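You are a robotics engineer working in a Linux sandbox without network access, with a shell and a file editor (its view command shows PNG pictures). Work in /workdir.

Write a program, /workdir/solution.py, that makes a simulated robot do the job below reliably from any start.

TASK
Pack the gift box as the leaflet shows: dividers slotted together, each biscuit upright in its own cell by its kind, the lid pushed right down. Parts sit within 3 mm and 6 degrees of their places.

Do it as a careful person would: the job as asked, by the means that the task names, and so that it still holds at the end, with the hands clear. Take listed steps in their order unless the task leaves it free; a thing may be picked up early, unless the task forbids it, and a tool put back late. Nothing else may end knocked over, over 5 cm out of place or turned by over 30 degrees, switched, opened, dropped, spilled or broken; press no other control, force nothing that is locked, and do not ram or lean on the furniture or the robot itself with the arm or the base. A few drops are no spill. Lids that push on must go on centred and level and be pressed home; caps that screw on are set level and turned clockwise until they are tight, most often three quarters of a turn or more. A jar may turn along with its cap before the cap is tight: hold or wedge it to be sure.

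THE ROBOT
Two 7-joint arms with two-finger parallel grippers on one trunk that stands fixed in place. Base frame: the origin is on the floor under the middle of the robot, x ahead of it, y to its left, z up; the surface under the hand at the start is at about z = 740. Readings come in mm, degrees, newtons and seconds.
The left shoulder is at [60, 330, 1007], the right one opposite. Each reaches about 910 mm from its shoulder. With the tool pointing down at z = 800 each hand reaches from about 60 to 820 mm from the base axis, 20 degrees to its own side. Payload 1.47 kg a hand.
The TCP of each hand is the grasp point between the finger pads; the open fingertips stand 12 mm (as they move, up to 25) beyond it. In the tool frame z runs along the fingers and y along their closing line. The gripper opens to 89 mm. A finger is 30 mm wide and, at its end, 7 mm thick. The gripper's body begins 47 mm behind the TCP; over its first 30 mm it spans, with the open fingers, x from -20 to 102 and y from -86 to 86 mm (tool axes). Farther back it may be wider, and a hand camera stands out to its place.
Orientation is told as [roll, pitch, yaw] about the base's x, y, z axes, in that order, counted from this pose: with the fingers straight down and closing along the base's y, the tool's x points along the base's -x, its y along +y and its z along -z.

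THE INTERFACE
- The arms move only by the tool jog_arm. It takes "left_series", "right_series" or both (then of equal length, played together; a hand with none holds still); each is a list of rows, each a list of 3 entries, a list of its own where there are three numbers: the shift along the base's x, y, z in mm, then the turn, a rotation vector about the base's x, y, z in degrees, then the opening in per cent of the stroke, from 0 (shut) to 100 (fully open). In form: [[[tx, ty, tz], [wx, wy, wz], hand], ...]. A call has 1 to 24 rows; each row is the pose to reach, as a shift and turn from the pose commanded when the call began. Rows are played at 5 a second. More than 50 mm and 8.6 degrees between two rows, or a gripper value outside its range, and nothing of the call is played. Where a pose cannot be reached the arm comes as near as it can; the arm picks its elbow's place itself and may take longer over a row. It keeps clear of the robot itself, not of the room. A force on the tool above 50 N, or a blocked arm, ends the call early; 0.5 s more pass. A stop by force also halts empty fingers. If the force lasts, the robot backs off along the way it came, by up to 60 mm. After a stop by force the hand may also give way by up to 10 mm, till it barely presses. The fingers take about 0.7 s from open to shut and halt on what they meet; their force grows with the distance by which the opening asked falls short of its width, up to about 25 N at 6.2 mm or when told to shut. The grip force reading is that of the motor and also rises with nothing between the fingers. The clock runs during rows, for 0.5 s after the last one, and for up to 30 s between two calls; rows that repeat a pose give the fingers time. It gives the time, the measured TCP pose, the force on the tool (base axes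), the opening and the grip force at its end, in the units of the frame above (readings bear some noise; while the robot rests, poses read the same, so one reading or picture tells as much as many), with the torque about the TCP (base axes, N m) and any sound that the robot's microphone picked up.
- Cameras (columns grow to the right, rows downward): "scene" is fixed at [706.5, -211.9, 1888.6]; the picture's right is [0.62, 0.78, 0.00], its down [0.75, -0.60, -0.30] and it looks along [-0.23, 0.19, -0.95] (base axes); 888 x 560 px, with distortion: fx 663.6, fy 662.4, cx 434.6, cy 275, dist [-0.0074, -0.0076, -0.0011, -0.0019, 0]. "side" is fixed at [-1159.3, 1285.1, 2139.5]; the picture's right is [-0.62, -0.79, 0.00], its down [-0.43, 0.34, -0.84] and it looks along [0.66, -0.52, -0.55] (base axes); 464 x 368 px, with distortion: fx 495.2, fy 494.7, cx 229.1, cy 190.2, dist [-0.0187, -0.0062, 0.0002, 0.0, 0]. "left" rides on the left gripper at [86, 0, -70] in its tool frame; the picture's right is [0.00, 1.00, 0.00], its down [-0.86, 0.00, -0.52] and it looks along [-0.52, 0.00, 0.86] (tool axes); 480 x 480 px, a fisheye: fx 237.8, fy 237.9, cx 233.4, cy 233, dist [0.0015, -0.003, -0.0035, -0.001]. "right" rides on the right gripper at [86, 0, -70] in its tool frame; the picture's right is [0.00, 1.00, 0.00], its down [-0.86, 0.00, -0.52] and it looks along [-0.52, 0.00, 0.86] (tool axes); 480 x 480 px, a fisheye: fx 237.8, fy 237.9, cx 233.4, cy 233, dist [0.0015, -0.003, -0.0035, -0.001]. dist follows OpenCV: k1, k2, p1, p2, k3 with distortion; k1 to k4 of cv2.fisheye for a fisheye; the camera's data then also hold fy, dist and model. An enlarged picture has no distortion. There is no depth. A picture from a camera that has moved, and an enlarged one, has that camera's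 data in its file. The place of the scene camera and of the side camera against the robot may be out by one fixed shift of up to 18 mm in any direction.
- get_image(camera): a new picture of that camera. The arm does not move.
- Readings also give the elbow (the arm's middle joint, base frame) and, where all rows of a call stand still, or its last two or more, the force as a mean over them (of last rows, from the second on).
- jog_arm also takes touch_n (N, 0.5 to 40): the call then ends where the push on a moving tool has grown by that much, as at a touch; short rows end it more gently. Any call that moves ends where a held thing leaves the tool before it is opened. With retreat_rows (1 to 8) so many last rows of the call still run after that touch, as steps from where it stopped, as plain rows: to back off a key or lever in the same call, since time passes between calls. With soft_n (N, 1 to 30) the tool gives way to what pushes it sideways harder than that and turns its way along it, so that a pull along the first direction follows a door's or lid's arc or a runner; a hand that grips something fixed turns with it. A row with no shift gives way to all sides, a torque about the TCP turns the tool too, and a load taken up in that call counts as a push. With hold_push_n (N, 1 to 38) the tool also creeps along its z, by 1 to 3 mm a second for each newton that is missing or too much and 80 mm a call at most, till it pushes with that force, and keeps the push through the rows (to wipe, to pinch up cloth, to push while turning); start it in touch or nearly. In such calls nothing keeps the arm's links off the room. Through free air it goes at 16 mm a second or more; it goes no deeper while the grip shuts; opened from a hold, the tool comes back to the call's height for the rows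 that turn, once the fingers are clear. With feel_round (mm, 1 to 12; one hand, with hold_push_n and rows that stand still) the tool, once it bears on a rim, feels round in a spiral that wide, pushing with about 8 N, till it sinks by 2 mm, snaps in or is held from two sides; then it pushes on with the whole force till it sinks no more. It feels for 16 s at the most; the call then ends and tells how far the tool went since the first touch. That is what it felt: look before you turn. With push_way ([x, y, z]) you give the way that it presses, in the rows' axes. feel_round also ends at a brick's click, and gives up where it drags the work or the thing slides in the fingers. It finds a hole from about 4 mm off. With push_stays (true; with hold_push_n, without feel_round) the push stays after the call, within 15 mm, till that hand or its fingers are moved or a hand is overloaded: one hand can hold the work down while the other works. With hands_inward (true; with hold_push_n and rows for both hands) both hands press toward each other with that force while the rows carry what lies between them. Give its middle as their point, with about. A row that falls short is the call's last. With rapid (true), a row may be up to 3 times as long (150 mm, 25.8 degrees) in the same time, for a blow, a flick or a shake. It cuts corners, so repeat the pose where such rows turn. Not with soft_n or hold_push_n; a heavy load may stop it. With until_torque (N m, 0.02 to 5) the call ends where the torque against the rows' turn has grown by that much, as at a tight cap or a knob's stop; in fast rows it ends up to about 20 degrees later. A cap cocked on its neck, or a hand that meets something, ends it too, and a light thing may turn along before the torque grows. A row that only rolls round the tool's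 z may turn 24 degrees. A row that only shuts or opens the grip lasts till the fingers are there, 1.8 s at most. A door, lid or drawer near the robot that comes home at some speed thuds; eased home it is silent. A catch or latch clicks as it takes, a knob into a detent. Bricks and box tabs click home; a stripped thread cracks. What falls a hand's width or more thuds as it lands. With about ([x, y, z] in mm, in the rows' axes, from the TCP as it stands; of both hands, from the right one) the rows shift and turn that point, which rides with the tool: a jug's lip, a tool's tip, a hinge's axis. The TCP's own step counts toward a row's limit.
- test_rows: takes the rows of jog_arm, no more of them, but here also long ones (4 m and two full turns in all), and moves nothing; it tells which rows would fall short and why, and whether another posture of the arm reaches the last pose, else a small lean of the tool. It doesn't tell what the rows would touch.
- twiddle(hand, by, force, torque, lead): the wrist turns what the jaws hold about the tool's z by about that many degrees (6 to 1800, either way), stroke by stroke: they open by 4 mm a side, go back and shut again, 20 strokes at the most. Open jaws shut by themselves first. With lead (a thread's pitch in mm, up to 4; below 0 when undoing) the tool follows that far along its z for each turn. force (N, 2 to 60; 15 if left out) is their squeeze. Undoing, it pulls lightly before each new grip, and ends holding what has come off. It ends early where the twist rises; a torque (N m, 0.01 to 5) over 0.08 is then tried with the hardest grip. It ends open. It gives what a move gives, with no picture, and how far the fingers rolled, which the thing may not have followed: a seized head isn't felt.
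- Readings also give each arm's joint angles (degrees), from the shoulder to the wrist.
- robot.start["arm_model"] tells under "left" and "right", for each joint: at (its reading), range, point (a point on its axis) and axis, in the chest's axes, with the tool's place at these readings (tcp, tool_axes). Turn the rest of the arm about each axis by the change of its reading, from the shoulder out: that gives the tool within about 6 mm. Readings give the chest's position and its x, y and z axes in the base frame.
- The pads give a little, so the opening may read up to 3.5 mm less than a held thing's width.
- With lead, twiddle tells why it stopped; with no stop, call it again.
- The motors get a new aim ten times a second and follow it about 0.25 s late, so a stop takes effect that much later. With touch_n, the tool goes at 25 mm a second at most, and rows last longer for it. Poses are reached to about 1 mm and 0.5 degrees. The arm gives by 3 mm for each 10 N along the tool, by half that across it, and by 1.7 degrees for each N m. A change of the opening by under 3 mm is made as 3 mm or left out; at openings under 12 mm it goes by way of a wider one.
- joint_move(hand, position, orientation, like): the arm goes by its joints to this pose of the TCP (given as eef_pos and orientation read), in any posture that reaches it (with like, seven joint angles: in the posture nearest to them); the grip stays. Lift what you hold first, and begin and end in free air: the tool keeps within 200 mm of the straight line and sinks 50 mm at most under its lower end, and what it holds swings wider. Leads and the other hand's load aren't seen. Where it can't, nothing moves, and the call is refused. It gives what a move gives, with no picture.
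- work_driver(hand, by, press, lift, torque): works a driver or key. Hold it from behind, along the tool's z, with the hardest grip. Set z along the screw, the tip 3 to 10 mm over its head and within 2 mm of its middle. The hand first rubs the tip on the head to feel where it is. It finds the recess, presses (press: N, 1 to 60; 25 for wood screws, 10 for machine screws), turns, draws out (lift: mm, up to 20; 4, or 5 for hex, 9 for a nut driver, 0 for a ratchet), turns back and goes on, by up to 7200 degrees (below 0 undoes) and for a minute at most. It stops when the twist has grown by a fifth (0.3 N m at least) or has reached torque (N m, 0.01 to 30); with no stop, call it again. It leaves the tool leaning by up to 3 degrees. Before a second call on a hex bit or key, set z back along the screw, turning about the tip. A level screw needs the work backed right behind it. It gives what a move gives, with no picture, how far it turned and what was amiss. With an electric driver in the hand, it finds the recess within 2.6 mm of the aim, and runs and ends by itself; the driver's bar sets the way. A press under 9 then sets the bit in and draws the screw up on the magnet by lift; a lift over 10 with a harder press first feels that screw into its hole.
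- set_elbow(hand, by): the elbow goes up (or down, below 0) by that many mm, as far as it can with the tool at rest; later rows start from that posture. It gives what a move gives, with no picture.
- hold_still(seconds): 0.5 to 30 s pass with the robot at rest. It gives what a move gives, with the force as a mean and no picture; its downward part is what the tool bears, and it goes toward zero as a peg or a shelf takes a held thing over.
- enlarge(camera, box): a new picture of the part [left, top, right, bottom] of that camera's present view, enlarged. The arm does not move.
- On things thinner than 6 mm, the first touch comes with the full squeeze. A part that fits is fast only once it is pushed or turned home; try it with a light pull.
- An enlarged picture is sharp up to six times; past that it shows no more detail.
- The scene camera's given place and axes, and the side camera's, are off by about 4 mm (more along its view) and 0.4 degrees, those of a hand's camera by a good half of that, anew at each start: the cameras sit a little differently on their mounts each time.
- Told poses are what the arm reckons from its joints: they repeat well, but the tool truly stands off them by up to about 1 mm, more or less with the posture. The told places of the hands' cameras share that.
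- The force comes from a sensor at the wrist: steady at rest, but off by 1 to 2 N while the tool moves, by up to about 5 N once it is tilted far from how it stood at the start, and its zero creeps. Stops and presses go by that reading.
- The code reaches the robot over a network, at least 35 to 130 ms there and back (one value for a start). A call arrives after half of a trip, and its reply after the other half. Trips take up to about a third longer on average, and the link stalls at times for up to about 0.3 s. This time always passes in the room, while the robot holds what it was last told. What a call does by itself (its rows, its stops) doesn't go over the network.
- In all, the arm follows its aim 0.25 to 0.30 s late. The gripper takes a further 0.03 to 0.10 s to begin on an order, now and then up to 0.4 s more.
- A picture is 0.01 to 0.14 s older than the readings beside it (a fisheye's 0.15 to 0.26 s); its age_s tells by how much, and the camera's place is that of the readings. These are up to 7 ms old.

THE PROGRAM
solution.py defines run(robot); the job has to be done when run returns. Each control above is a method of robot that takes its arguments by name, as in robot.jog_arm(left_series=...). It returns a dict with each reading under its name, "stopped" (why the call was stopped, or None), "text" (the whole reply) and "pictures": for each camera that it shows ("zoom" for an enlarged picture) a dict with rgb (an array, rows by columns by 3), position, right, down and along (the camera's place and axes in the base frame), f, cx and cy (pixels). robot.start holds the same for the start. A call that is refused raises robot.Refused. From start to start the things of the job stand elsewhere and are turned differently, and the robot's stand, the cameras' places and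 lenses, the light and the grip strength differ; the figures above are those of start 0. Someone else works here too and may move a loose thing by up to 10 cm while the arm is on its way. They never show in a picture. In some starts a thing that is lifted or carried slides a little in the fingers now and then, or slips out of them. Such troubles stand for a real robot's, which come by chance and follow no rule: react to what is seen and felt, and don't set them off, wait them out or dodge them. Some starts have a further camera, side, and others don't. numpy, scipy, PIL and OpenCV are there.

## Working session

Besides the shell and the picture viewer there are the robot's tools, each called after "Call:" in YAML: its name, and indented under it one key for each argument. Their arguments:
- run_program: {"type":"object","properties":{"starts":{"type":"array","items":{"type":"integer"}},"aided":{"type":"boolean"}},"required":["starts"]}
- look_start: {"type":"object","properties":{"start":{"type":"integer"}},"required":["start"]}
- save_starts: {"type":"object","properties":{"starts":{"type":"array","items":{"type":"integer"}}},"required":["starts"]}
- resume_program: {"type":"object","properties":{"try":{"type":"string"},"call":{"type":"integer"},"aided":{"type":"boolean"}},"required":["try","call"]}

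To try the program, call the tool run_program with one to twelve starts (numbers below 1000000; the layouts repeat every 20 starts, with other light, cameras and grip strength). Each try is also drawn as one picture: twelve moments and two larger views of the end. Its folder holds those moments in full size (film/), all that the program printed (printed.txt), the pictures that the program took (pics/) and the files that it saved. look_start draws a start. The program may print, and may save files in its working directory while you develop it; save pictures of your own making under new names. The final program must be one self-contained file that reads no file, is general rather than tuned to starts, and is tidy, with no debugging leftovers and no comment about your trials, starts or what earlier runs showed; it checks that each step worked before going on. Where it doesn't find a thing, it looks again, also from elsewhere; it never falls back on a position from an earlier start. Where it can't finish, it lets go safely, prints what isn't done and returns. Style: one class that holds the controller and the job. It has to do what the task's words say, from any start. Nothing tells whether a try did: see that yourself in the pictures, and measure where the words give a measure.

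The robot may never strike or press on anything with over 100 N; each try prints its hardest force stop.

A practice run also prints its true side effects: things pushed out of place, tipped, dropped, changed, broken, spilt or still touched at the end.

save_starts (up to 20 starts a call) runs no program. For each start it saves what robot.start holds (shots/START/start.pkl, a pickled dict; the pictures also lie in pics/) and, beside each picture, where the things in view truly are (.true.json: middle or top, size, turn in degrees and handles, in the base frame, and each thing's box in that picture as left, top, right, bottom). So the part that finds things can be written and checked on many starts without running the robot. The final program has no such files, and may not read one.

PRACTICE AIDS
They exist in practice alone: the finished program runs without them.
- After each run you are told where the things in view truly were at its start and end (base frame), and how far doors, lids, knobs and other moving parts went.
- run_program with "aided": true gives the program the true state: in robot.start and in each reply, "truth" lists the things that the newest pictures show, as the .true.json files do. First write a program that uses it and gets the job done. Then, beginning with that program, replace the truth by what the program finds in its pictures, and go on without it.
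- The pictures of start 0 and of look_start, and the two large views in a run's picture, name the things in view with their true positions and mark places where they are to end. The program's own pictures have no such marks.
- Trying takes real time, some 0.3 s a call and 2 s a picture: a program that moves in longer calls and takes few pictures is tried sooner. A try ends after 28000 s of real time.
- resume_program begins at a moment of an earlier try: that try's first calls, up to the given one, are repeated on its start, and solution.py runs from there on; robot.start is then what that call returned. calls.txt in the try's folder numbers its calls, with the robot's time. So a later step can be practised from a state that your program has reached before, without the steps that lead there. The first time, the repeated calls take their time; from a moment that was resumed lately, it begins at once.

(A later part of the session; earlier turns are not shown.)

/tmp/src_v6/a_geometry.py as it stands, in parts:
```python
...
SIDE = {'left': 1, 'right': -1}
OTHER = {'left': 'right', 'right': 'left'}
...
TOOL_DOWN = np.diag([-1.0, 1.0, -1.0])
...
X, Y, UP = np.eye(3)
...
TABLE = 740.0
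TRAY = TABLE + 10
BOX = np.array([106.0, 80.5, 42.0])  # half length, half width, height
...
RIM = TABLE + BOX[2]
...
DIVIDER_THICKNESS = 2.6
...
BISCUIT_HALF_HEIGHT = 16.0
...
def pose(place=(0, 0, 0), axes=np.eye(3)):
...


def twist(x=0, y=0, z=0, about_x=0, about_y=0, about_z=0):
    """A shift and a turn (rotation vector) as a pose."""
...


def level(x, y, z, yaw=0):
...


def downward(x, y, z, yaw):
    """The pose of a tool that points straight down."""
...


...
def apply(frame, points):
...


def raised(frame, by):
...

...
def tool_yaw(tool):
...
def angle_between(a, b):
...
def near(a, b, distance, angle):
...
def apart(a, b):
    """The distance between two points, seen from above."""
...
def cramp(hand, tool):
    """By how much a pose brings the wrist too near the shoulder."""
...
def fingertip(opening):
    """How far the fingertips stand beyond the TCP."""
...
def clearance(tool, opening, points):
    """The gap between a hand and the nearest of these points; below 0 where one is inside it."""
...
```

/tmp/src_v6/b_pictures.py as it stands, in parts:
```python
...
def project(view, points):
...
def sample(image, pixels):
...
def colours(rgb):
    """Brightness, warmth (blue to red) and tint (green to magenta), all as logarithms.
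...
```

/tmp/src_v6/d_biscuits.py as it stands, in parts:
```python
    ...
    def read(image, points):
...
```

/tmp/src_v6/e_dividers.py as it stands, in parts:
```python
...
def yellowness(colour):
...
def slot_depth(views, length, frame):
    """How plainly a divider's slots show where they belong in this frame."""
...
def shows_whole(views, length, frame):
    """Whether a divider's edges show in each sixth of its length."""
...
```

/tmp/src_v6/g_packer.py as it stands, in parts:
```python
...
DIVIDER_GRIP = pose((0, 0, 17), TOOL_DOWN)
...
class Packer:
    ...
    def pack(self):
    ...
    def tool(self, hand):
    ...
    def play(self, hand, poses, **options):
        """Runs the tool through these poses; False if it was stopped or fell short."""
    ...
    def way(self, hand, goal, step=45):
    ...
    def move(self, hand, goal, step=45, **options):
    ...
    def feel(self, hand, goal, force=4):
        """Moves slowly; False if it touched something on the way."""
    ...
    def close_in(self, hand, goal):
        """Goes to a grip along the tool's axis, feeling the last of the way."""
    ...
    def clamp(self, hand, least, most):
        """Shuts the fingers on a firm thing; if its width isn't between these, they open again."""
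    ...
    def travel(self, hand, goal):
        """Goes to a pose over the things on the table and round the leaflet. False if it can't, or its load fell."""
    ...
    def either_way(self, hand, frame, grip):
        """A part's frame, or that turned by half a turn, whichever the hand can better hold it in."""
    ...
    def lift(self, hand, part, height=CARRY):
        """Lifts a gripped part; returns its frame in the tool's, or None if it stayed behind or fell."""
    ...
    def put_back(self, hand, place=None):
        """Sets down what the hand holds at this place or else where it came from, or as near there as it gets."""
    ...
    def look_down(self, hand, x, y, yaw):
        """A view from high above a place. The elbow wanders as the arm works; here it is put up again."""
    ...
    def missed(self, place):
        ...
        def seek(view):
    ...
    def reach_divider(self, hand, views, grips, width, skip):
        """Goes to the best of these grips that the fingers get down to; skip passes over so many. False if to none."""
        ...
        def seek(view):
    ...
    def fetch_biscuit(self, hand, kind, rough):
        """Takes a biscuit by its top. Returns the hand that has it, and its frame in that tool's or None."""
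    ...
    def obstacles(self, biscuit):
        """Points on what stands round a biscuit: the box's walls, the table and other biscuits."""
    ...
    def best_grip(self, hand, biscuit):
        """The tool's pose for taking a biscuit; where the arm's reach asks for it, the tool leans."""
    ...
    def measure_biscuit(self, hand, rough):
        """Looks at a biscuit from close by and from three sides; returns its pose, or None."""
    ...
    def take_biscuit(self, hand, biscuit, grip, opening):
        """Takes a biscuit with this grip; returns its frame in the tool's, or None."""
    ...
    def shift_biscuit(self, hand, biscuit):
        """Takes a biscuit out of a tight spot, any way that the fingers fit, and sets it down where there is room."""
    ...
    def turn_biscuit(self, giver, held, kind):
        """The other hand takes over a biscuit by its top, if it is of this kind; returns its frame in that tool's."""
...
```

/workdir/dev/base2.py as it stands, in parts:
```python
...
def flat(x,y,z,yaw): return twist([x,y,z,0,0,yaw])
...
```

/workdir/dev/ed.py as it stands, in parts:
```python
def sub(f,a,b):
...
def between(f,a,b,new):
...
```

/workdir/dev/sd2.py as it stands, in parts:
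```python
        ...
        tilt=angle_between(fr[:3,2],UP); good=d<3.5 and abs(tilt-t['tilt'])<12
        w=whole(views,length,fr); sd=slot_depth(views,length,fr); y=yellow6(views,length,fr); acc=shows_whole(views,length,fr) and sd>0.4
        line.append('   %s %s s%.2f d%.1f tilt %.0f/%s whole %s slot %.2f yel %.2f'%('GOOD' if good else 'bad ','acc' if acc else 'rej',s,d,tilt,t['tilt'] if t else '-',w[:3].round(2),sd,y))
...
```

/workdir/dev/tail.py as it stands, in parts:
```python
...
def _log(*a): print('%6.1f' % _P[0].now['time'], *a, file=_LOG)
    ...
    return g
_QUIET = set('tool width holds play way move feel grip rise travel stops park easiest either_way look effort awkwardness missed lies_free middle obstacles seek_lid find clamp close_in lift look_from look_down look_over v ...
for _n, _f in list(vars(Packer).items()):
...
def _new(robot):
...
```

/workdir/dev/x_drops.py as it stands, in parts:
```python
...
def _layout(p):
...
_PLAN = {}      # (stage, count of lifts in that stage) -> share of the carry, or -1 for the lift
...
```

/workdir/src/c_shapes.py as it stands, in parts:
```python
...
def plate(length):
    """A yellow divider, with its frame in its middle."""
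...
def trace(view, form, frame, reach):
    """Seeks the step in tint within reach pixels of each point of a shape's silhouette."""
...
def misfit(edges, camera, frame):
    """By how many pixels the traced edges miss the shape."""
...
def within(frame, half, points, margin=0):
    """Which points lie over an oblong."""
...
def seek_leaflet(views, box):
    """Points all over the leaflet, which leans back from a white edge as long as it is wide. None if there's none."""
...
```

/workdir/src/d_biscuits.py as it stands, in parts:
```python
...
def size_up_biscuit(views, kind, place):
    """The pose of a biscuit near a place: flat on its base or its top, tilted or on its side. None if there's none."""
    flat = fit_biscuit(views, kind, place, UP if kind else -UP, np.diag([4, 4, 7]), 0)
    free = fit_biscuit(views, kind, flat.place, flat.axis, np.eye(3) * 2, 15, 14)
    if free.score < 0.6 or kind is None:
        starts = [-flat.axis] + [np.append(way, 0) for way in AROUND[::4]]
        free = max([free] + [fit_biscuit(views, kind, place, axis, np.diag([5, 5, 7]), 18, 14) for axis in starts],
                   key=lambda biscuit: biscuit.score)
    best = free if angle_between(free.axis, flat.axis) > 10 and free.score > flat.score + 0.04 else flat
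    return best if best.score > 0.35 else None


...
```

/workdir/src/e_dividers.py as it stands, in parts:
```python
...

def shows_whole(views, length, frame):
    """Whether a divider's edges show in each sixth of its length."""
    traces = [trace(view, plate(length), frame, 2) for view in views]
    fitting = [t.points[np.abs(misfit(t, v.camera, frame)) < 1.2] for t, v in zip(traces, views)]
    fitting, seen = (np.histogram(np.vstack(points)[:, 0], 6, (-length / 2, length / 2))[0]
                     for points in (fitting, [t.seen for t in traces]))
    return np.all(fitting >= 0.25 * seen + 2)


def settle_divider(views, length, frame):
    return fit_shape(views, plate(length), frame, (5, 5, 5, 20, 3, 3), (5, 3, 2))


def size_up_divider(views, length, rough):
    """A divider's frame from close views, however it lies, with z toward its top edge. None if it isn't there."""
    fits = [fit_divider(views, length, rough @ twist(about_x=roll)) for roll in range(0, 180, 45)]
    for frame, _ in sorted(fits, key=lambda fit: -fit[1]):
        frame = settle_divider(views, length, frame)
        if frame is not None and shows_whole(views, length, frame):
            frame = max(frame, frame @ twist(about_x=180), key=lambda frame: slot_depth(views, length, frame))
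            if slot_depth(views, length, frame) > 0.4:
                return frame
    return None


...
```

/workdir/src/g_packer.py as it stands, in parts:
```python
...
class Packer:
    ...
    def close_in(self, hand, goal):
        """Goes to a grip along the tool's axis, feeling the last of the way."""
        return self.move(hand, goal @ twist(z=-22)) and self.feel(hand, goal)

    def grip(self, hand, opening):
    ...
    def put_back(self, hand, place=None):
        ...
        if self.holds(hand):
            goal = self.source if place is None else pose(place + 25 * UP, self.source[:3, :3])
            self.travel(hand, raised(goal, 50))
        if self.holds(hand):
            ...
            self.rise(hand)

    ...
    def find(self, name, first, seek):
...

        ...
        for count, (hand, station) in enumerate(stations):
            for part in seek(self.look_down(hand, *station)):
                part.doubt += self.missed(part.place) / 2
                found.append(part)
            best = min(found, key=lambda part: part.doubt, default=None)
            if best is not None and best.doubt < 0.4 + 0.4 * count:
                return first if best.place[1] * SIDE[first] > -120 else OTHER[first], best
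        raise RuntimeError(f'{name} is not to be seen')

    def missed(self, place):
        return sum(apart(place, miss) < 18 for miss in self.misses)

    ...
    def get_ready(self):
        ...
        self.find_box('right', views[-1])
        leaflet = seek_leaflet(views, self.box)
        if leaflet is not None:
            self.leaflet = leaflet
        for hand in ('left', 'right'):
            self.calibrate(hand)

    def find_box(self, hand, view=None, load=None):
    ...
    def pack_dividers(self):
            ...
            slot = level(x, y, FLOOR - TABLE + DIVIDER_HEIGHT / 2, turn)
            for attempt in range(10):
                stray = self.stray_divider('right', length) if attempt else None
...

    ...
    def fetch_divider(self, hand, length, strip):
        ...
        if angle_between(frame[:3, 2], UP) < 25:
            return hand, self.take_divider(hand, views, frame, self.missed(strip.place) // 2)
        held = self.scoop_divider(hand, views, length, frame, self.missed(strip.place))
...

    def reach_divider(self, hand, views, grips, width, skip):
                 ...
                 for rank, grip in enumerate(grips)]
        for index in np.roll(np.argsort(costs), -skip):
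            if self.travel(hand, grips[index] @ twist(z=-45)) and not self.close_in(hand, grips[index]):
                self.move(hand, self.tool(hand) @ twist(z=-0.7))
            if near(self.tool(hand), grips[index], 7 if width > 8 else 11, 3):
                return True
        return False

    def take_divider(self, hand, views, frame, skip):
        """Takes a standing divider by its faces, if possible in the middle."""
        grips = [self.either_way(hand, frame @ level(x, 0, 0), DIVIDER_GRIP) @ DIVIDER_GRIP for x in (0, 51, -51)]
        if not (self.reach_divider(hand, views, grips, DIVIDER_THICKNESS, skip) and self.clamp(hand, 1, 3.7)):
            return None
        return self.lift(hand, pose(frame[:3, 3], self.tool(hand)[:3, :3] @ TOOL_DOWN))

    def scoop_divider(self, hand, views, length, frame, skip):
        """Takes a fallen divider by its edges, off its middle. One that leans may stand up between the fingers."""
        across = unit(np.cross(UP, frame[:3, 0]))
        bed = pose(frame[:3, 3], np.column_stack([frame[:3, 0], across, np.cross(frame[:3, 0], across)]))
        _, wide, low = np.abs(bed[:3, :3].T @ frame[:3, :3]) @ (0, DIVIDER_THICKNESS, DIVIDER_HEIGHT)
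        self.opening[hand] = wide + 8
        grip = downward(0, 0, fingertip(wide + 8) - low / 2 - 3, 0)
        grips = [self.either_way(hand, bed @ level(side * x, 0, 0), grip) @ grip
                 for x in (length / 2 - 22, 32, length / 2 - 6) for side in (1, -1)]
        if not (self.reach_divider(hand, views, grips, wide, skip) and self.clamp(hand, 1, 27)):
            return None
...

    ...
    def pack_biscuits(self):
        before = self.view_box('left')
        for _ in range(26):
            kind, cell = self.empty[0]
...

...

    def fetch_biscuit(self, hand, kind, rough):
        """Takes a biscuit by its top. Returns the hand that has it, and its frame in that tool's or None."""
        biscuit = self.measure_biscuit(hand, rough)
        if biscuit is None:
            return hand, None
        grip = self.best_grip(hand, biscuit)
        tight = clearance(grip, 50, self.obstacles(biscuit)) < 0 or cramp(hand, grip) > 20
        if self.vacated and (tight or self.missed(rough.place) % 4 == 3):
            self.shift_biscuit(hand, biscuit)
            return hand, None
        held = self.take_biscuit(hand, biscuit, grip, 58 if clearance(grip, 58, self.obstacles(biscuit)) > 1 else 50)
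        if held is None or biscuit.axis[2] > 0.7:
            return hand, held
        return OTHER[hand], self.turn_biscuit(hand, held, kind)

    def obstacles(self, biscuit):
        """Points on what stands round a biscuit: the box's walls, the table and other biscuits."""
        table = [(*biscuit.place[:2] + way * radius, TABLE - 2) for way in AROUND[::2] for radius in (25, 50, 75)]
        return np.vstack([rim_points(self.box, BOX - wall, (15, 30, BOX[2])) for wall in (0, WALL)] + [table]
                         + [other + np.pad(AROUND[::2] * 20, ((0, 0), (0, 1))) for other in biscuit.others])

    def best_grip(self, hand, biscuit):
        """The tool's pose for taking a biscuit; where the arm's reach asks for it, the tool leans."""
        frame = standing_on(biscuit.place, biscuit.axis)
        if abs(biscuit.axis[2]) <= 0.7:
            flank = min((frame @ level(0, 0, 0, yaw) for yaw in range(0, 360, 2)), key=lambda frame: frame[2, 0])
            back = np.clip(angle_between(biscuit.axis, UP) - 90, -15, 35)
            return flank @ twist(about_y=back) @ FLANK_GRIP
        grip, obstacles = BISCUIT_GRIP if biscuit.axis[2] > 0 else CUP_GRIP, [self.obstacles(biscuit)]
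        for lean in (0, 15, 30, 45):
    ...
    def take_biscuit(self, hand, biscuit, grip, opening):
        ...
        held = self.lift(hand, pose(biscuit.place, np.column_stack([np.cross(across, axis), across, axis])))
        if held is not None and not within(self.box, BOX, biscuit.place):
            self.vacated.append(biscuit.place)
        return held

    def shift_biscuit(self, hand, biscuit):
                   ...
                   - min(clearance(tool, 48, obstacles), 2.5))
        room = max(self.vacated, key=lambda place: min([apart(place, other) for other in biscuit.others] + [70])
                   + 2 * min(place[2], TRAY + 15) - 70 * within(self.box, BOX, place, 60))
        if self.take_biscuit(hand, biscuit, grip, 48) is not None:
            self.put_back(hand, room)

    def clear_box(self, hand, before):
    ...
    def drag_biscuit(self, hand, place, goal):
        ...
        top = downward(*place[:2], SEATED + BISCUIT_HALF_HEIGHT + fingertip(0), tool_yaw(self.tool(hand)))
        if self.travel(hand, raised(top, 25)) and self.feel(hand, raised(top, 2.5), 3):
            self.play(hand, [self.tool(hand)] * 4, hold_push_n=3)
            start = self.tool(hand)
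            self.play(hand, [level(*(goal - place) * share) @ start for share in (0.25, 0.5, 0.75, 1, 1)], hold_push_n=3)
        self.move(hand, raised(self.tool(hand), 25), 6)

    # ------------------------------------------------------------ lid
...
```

View /workdir/v/m.png

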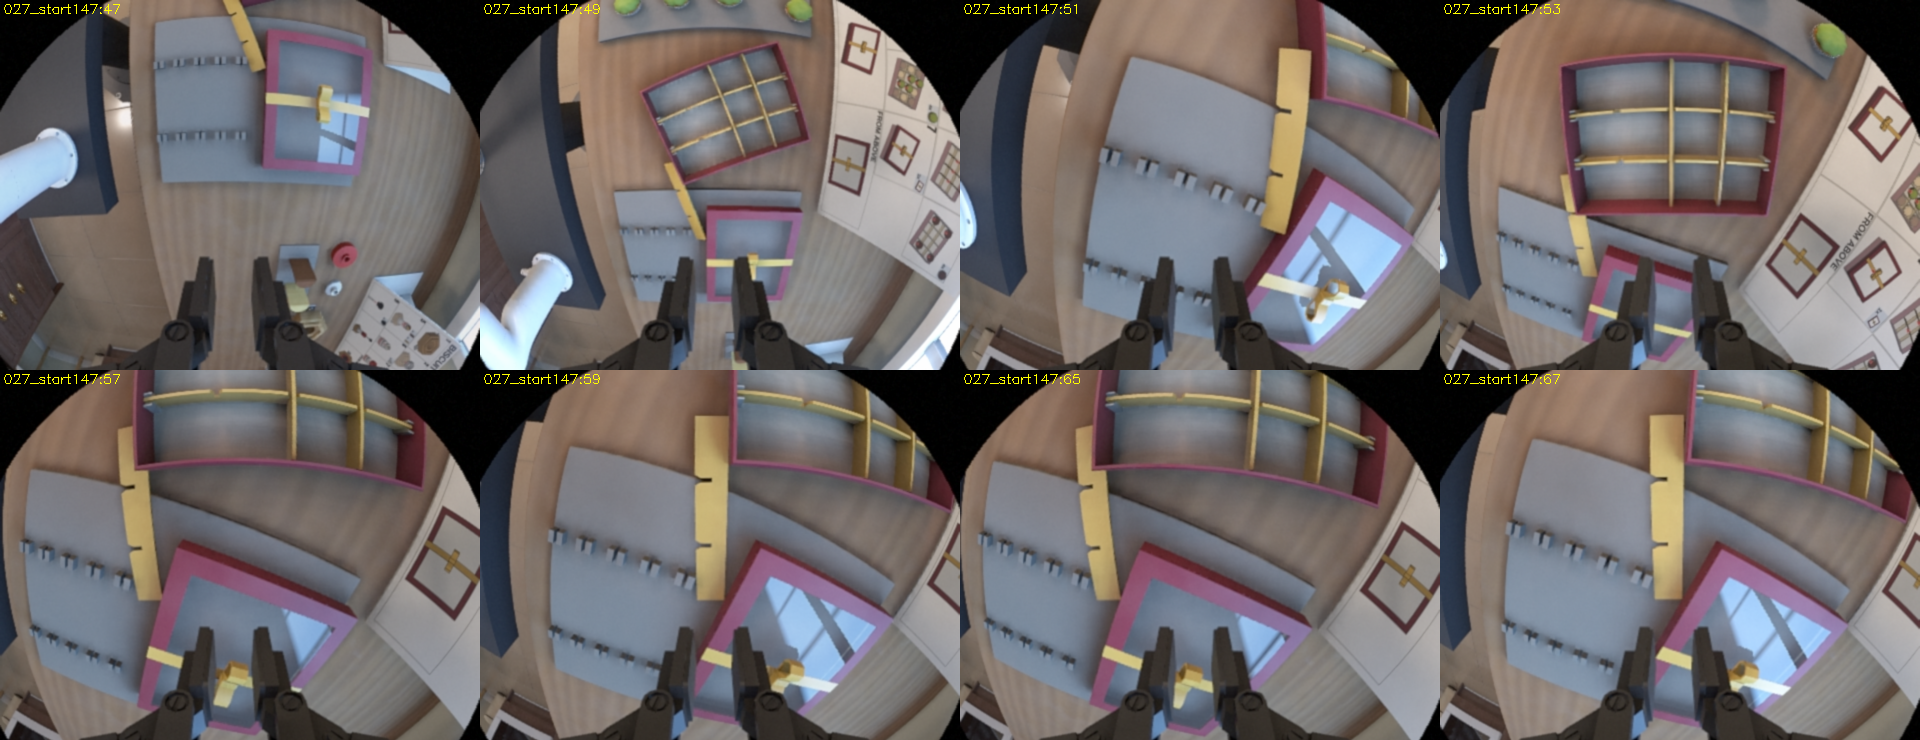

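```bash
cd /workdir && cat dev/ed.py && python3 - <<'EOF'
exec(open('dev/ed.py').read())
sub('g','''        """Goes to a grip along the tool's axis, feeling the last of the way."""
        return self.move(hand, goal @ twist(z=-22)) and self.feel(hand, goal)
''','''        """Goes to a grip along the tool's axis, feeling the last of the way and all of it below the box's rim."""
        slow = np.clip(RIM + 4 + fingertip(self.opening[hand]) - goal[2, 3], 22, 45)
        return self.move(hand, goal @ twist(z=-slow)) and self.feel(hand, goal)

    def light_push(self, hand):
        """What the force sensor will read when the hand, now in free air, bears lightly on something."""
        return max(3.3 + self.now[hand + '_force'][2], 1)
''')
sub('g','''            for part in seek(self.look_down(hand, *station)):
                part.doubt += self.missed(part.place) / 2
                found.append(part)
            best = min(found, key=lambda part: part.doubt, default=None)
            if best is not None and best.doubt < 0.4 + 0.4 * count:
                return first if best.place[1] * SIDE[first] > -120 else OTHER[first], best
        raise RuntimeError(f'{name} is not to be seen')
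''','''            for part in seek(self.look_down(hand, *station)):
                part.doubt += self.missed(part.place)
                found.append(part)
            if any(part.doubt < 0.4 + 0.4 * count for part in found):
                break
        if not found:
            raise RuntimeError(f'{name} is not to be seen')
        best = min(found, key=lambda part: part.doubt)
        return first if best.place[1] * SIDE[first] > -120 else OTHER[first], best
''')
sub('g','''        leaflet = seek_leaflet(views, self.box)
        if leaflet is not None:
            self.leaflet = leaflet
''','''        leaflet = seek_leaflet(views, self.box)
        if leaflet is None:
            leaflet = seek_leaflet([self.look_down(hand, 600, 60 * side, 90 * side) for hand, side in SIDE.items()], self.box)
        if leaflet is not None:
            self.leaflet = leaflet
''')
sub('g','for attempt in range(10):','for attempt in range(14):')
between('g','        for index in np.roll(np.argsort(costs), -skip):','    def scoop_divider','''        for index in np.roll(np.argsort(costs), -skip):
            if not self.travel(hand, grips[index] @ twist(z=-45)):
                continue
            push = self.light_push(hand)
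            if self.close_in(hand, grips[index]):
                return True
            if width > 8 and near(self.tool(hand), grips[index], 7, 3):
                return self.play(hand, [self.tool(hand)] * 3, hold_push_n=push)
            if width <= 8 and near(self.tool(hand), grips[index], 10.5, 3):
                return self.move(hand, self.tool(hand) @ twist(z=-0.7))
        return False

    def take_divider(self, hand, views, frame, misses):
        """Takes a standing divider by its faces, if possible in the middle; after misses with a narrower opening."""
        self.opening[hand] = max(13 - 3 * misses, 7)
        grips = [self.either_way(hand, frame @ level(x, 0, 0), DIVIDER_GRIP) @ DIVIDER_GRIP for x in (0, 51, -51)]
        if not (self.reach_divider(hand, views, grips, DIVIDER_THICKNESS, misses // 2) and self.clamp(hand, 1, 3.7)):
            return None
        return self.lift(hand, pose(frame[:3, 3], self.tool(hand)[:3, :3] @ TOOL_DOWN))

''')
sub('g','self.take_divider(hand, views, frame, self.missed(strip.place) // 2)','self.take_divider(hand, views, frame, self.missed(strip.place))')
sub('g','''        grips = [self.either_way(hand, bed @ level(side * x, 0, 0), grip) @ grip
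                 for x in (length / 2 - 22, 32, length / 2 - 6) for side in (1, -1)]
''','''        spots = [side * x for x in (length / 2 - 22, 32, length / 2 - 6) for side in (1, -1)] + [0]
        grips = [self.either_way(hand, bed @ level(x, 0, 0), grip) @ grip for x in spots]
''')
sub('g','''        if self.travel(hand, raised(top, 25)) and self.feel(hand, raised(top, 2.5), 3):
            self.play(hand, [self.tool(hand)] * 4, hold_push_n=3)
            start = self.tool(hand)
            self.play(hand, [level(*(goal - place) * share) @ start for share in (0.25, 0.5, 0.75, 1, 1)], hold_push_n=3)
''','''        if self.travel(hand, raised(top, 25)) and self.feel(hand, raised(top, 2.5), 3):
            push = self.light_push(hand)
            self.play(hand, [self.tool(hand)] * 4, hold_push_n=push)
            start = self.tool(hand)
            self.play(hand, [level(*(goal - place) * share) @ start for share in (0.25, 0.5, 0.75, 1, 1)], hold_push_n=push)
''')
# tilted biscuits are set down flat first
sub('g','''            goal = self.source if place is None else pose(place + 25 * UP, self.source[:3, :3])
''','''            goal = self.source if place is None else downward(*place + 25 * UP, tool_yaw(self.source))
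''')
between('g','    def fetch_biscuit','    def obstacles','''    def fetch_biscuit(self, hand, kind, rough):
        """Takes a biscuit by its top. Returns the hand that has it, and its frame in that tool's or None.

        One that stands tilted or in a tight spot is only moved to a better place."""
        biscuit = self.measure_biscuit(hand, rough)
        if biscuit is None:
            return hand, None
        grip = self.best_grip(hand, biscuit)
        tight = clearance(grip, 50, self.obstacles(biscuit)) < 0 or cramp(hand, grip) > 20
        tilted = 0.7 < biscuit.axis[2] < 0.99
        if not self.vacated and (tight or tilted) and not self.missed(rough.place):
            return hand, None
        if self.vacated and (tight or self.missed(rough.place) % 4 == 3):
            self.shift_biscuit(hand, biscuit)
            return hand, None
        held = self.take_biscuit(hand, biscuit, grip, 58 if clearance(grip, 58, self.obstacles(biscuit)) > 1 else 50)
        if self.vacated and tilted:
            self.put_back(hand, self.room(biscuit))
            return hand, None
        if held is None or biscuit.axis[2] > 0.7:
            return hand, held
        return OTHER[hand], self.turn_biscuit(hand, held, kind)

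    def room(self, biscuit):
        """A level place with room for a biscuit: one from which another was taken."""
        return max(self.vacated, key=lambda place: min([apart(place, other) for other in biscuit.others] + [70])
                   + min(place[2], TRAY + 15) - 70 * within(self.box, BOX, place, 60))

''')
sub('g','''        if held is not None and not within(self.box, BOX, biscuit.place):
            self.vacated.append(biscuit.place)
''','''        if held is not None and biscuit.axis[2] > 0.99 and not within(self.box, BOX, biscuit.place, 20):
            self.vacated.append(biscuit.place)
''')
sub('g','''        room = max(self.vacated, key=lambda place: min([apart(place, other) for other in biscuit.others] + [70])
                   + 2 * min(place[2], TRAY + 15) - 70 * within(self.box, BOX, place, 60))
        if self.take_biscuit(hand, biscuit, grip, 48) is not None:
            self.put_back(hand, room)
''','''        room = self.room(biscuit)
        self.take_biscuit(hand, biscuit, grip, 48)
        self.put_back(hand, room)
''')
sub('d','''    best = free if angle_between(free.axis, flat.axis) > 10 and free.score > flat.score + 0.04 else flat
    return best if best.score > 0.35 else None
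''','''    rests = min(abs(free.place[2] - BISCUIT_HALF_HEIGHT - height) for height in (TABLE, TRAY)) < 2.2
    turn = angle_between(free.axis, flat.axis)
    best = free if (free.score > flat.score + 0.04 if turn > 60 else turn > 10 and not rests) else flat
    return best if best.score > 0.35 else None
''')
between('e','def shows_whole','def settle_divider','''def shows_whole(views, length, frame):
    """Whether each sixth of a divider's length shows, by its edges or by its yellow face."""
    traces = [trace(view, plate(length), frame, 2) for view in views]
    fitting = [t.points[np.abs(misfit(t, v.camera, frame)) < 1.2] for t, v in zip(traces, views)]
    fitting, seen = (np.histogram(np.vstack(points)[:, 0], 6, (-length / 2, length / 2))[0]
                     for points in (fitting, [t.seen for t in traces]))
    face = apply(frame, list(product(np.linspace(-0.47, 0.47, 24) * length, [0], (-7, 0, 7))))
    yellow = np.mean([yellowness(colours(sample(view.rgb, project(view, face)))) for view in views], 0)
    return np.all((fitting >= 0.17 * seen + 2) | (yellow.reshape(6, -1).mean(1) > 0.75))


''')
sub('e','''            if slot_depth(views, length, frame) > 0.4:''','''            if slot_depth(views, length, frame) > 0.4 and frame[2, 2] > -0.95:''')
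EOF
sed -i 's/acc=shows_whole(views,length,fr) and sd>0.4/acc=shows_whole(views,length,fr) and sd>0.4 and fr[2,2]>-0.95/' dev/sd2.py; python3 dev/sd2.py | grep -B1 "GOOD rej\|bad  acc" | grep -v "^--" | cut -c1-110; cat dev/x_drops.py dev/p_div_full.py dev/p_bis.py
```

```text
def sub(f,a,b):
    f='/workdir/src/'+{'a':'a_geometry','b':'b_pictures','c':'c_shapes','d':'d_biscuits','e':'e_dividers','g':'g_packer'}.get(f,f)+'.py'
    s=open(f).read(); assert s.count(a)==1,(f,a,s.count(a)); open(f,'w').write(s.replace(a,b))
def between(f,a,b,new):
    f='/workdir/src/'+{'a':'a_geometry','b':'b_pictures','c':'c_shapes','d':'d_biscuits','e':'e_dividers','g':'g_packer'}.get(f,f)+'.py'
    s=open(f).read(); assert s.count(a)==1,(a,s.count(a)); i=s.index(a); j=len(s) if b is None else s.index(b,i+1); open(f,'w').write(s[:i]+new+s[j:])
   GOOD acc s0.85 d1.1 tilt 35/35 whole [0.69 0.82 0.88] slot 2.94 yel 0.98
   bad  acc s0.59 d18.7 tilt 139/35 whole [0.45 0.51 0.52] slot 1.34 yel 0.70
   GOOD acc s0.66 d0.7 tilt 8/8 whole [0.64 0.82 0.9 ] slot 2.29 yel 0.99
   bad  acc s0.41 d6.7 tilt 129/8 whole [0.29 0.37 0.42] slot 0.57 yel 0.60
   GOOD acc s0.88 d1.7 tilt 7/7 whole [0.82 0.91 0.94] slot 1.05 yel 0.99
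   bad  acc s0.58 d2.8 tilt 21/7 whole [0.49 0.49 0.53] slot 0.77 yel 0.68
   bad  rej s0.61 d0.8 tilt 136/44 whole [0.39 0.56 0.8 ] slot 0.22 yel 0.51
   GOOD rej s0.61 d0.7 tilt 44/44 whole [0.39 0.56 0.79] slot 0.23 yel 0.51
   GOOD acc s0.86 d1.1 tilt 51/51 whole [0.62 0.65 0.78] slot 2.09 yel 1.00
   bad  acc s0.68 d13.9 tilt 128/51 whole [0.49 0.59 0.6 ] slot 1.43 yel 0.88
023_start110 49 153
   GOOD rej s0.67 d0.8 tilt 24/26 whole [0.16 0.22 0.33] slot 0.12 yel 0.28
023_start110 96 153
   GOOD rej s0.79 d0.6 tilt 6/6 whole [0.41 0.61 0.62] slot 0.24 yel 1.00
023_start111 44 153
   GOOD rej s0.46 d2.7 tilt 89/90 whole [0.2  0.44 0.63] slot 1.43 yel 0.28
027_start142 42 204
   bad  acc s0.68 d3.7 tilt 89/90 whole [0.03 0.18 0.18] slot 0.87 yel 0.90
027_start145 33 153
   GOOD rej s0.83 d1.4 tilt 166/166 whole [0.67 0.71 0.78] slot 0.80 yel 0.98
027_start150 45 153
   bad  acc s0.75 d4.7 tilt 3/0 whole [0.41 0.47 0.52] slot 1.89 yel 0.94


_BOXES = [(531,58),(475,105),(475,91),(484,-52),(452,55),(512,45),(503,29),(506,16),(430,90),(572,84),(581,-1),(535,14),(485,6),(423,53),(553,107),(537,-21),(538,48),(485,-59),(477,-34),(506,102)]
def _layout(p):
    c = [t['centre'] for t in p.now['truth'] if t['name'] == 'gift box'][0]
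    return int(np.argmin([apart(c, b) for b in _BOXES]))
_PLAN = {}      # (stage, count of lifts in that stage) -> share of the carry, or -1 for the lift
_COUNT = {}
_DUE = [None]
_ga = _Robot.__getattr__
def _getattr(s, n):
    g = _ga(s, n)
    if n != 'jog_arm': return g
    def h(**k):
        p = _P[0]; hand = 'left' if 'left_series' in k else 'right'; rows = k[hand + '_series']
        if _DUE[0] is None or _DUE[0][0] != hand or not p.holds(hand) or len(rows) < 3 or 'touch_n' in k: return g(**k)
        share = _DUE[0][1]; _DUE[0] = None
        i = min(int(round(share * (len(rows) - 2))), len(rows) - 2, 20); wide = 100 * (p.width(hand) + 6) / STROKE
        k[hand + '_series'] = rows[:i] + [[*r[:2], wide] for r in rows[i:i + 2]] + [[*rows[i + 1][:2], wide], rows[i + 1]]
        r = g(**k); r = dict(r); r['stopped'] = 'injected drop'; _log('DROP', hand, share, r[hand + '_eef_pos'])
        return r
    return h
_Robot.__getattr__ = _getattr
_lift = Packer.lift
def _lift2(s, hand, part, height=CARRY):
    stage = s.to_do[0]; c = _COUNT[stage] = _COUNT.get(stage, 0) + 1
    share = _PLAN.get((stage, c))
    if share is not None and share < 0: _DUE[0] = (hand, -share)
    r = _lift(s, hand, part, height)
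    _DUE[0] = (hand, share) if share is not None and share >= 0 and r is not None else None
    return r
Packer.lift = _lift2
def run(robot):
    p = _new(robot); n = _layout(p); _log('LAYOUT', n)
    plans = [{1: -0.3, 5: 0.5}, {2: -0.6, 6: -0.3}, {1: 0.3, 6: 0.8}, {2: 0.6, 5: -0.01}, {3: -0.5}, {3: 1.0}, {1: 1.0}, {4: 0.4}, {2: 0.85}, {5: 0.9}, {1: -0.01, 4: 0.15}, {4: -0.8}]
    for c, share in plans[n % 12].items(): _PLAN['dividers', c] = share
    p.pack()
def run(robot):
    p = _new(robot); n = _layout(p); _log('LAYOUT', n)
    plans = {0: {2: -0.5, 6: 0.8}, 1: {5: 0.3, 9: 1.0}, 3: {3: 0.6, 11: 0.85}, 4: {1: 0.9, 7: -0.8}, 8: {6: 0.5, 12: 0.7}, 12: {4: 0.75, 10: 0.95}}
    for c, share in plans.get(n, {}).items(): _PLAN['biscuits', c] = share
    lids = {0: -0.5, 1: 0.5, 3: 1.0, 4: 0.8, 8: 0.25}
    if n in lids: _PLAN['lid', 1] = lids[n]
    p.pack()
```

```bash
cd /workdir && python3 - <<'EOF'
exec(open('dev/ed.py').read())
sub('e',''' and frame[2, 2] > -0.95:''',':')
sub('e','''    """Whether each sixth of a divider's length shows, by its edges or by its yellow face."""''','''    """Whether each sixth of a divider's length shows: by its edges or, if it has fallen, by its yellow face."""''')
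sub('e','''    return np.all((fitting >= 0.17 * seen + 2) | (yellow.reshape(6, -1).mean(1) > 0.75))''','''    return np.all((fitting >= 0.17 * seen + 2) | (yellow.reshape(6, -1).mean(1) > 0.75) & (abs(frame[2, 2]) < 0.9))''')
sub('g','for _ in range(26):','for _ in range(30):')
EOF
sed -i 's/ and sd>0.4 and fr\[2,2\]>-0.95/ and sd>0.4/' dev/sd2.py; python3 dev/sd2.py | grep "GOOD rej\|bad  acc" | cut -c1-110
cat > dev/p_mix.py <<'EOF'
def run(robot):
    p = _new(robot); n = _layout(p); _log('LAYOUT', n)
    plans = {0: {2: -0.5, 6: 0.8}, 1: {5: 0.3, 9: 1.0}, 3: {3: 0.6, 11: 0.85}, 4: {1: 0.9, 7: -0.8}, 8: {6: 0.5, 12: 0.7}}
    for c, share in plans.get(n, {}).items(): _PLAN['biscuits', c] = share
    lids = {0: -0.5, 1: 0.5, 3: 1.0, 4: 0.8, 8: 0.25}
    if n in lids: _PLAN['lid', 1] = lids[n]
    else:
        plans = [{1: -0.3, 5: 0.5}, {2: -0.6, 6: -0.3}, {1: 0.3, 6: 0.8}, {2: 0.6, 5: -0.01}, {3: -0.5}, {3: 1.0}, {1: 1.0}, {4: 0.4}, {2: 0.85}, {5: 0.9}, {1: -0.01, 4: 0.15}, {4: -0.8}]
        for c, share in plans[n % 12].items(): _PLAN['dividers', c] = share
    p.pack()
EOF
sed -i "s/seated best_grip pinch put_back'/seated best_grip pinch put_back light_push'/" dev/tail.py
cat dev/x_drops.py dev/p_mix.py > /tmp/extra.py; dev/build.sh final; python3 dev/names.py | grep -v "unused local"; dev/build.sh dev /tmp/extra.py
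```

```text
   bad  acc s0.59 d18.7 tilt 139/35 whole [0.45 0.51 0.52] slot 1.34 yel 0.70
   bad  acc s0.41 d6.7 tilt 129/8 whole [0.29 0.37 0.42] slot 0.57 yel 0.60
   bad  acc s0.58 d2.8 tilt 21/7 whole [0.49 0.49 0.53] slot 0.77 yel 0.68
   GOOD rej s0.61 d0.7 tilt 44/44 whole [0.39 0.56 0.79] slot 0.23 yel 0.51
   bad  acc s0.68 d13.9 tilt 128/51 whole [0.49 0.59 0.6 ] slot 1.43 yel 0.88
   GOOD rej s0.67 d0.8 tilt 24/26 whole [0.16 0.22 0.33] slot 0.12 yel 0.28
   GOOD rej s0.79 d0.6 tilt 6/6 whole [0.41 0.61 0.62] slot 0.24 yel 1.00
   GOOD rej s0.46 d2.7 tilt 89/90 whole [0.2  0.44 0.63] slot 1.43 yel 0.28
   bad  acc s0.68 d3.7 tilt 89/90 whole [0.03 0.18 0.18] slot 0.87 yel 0.90
   bad  acc s0.75 d4.7 tilt 3/0 whole [0.41 0.47 0.52] slot 1.89 yel 0.94
1497 solution.py
longest line 126
1616 solution.py
```

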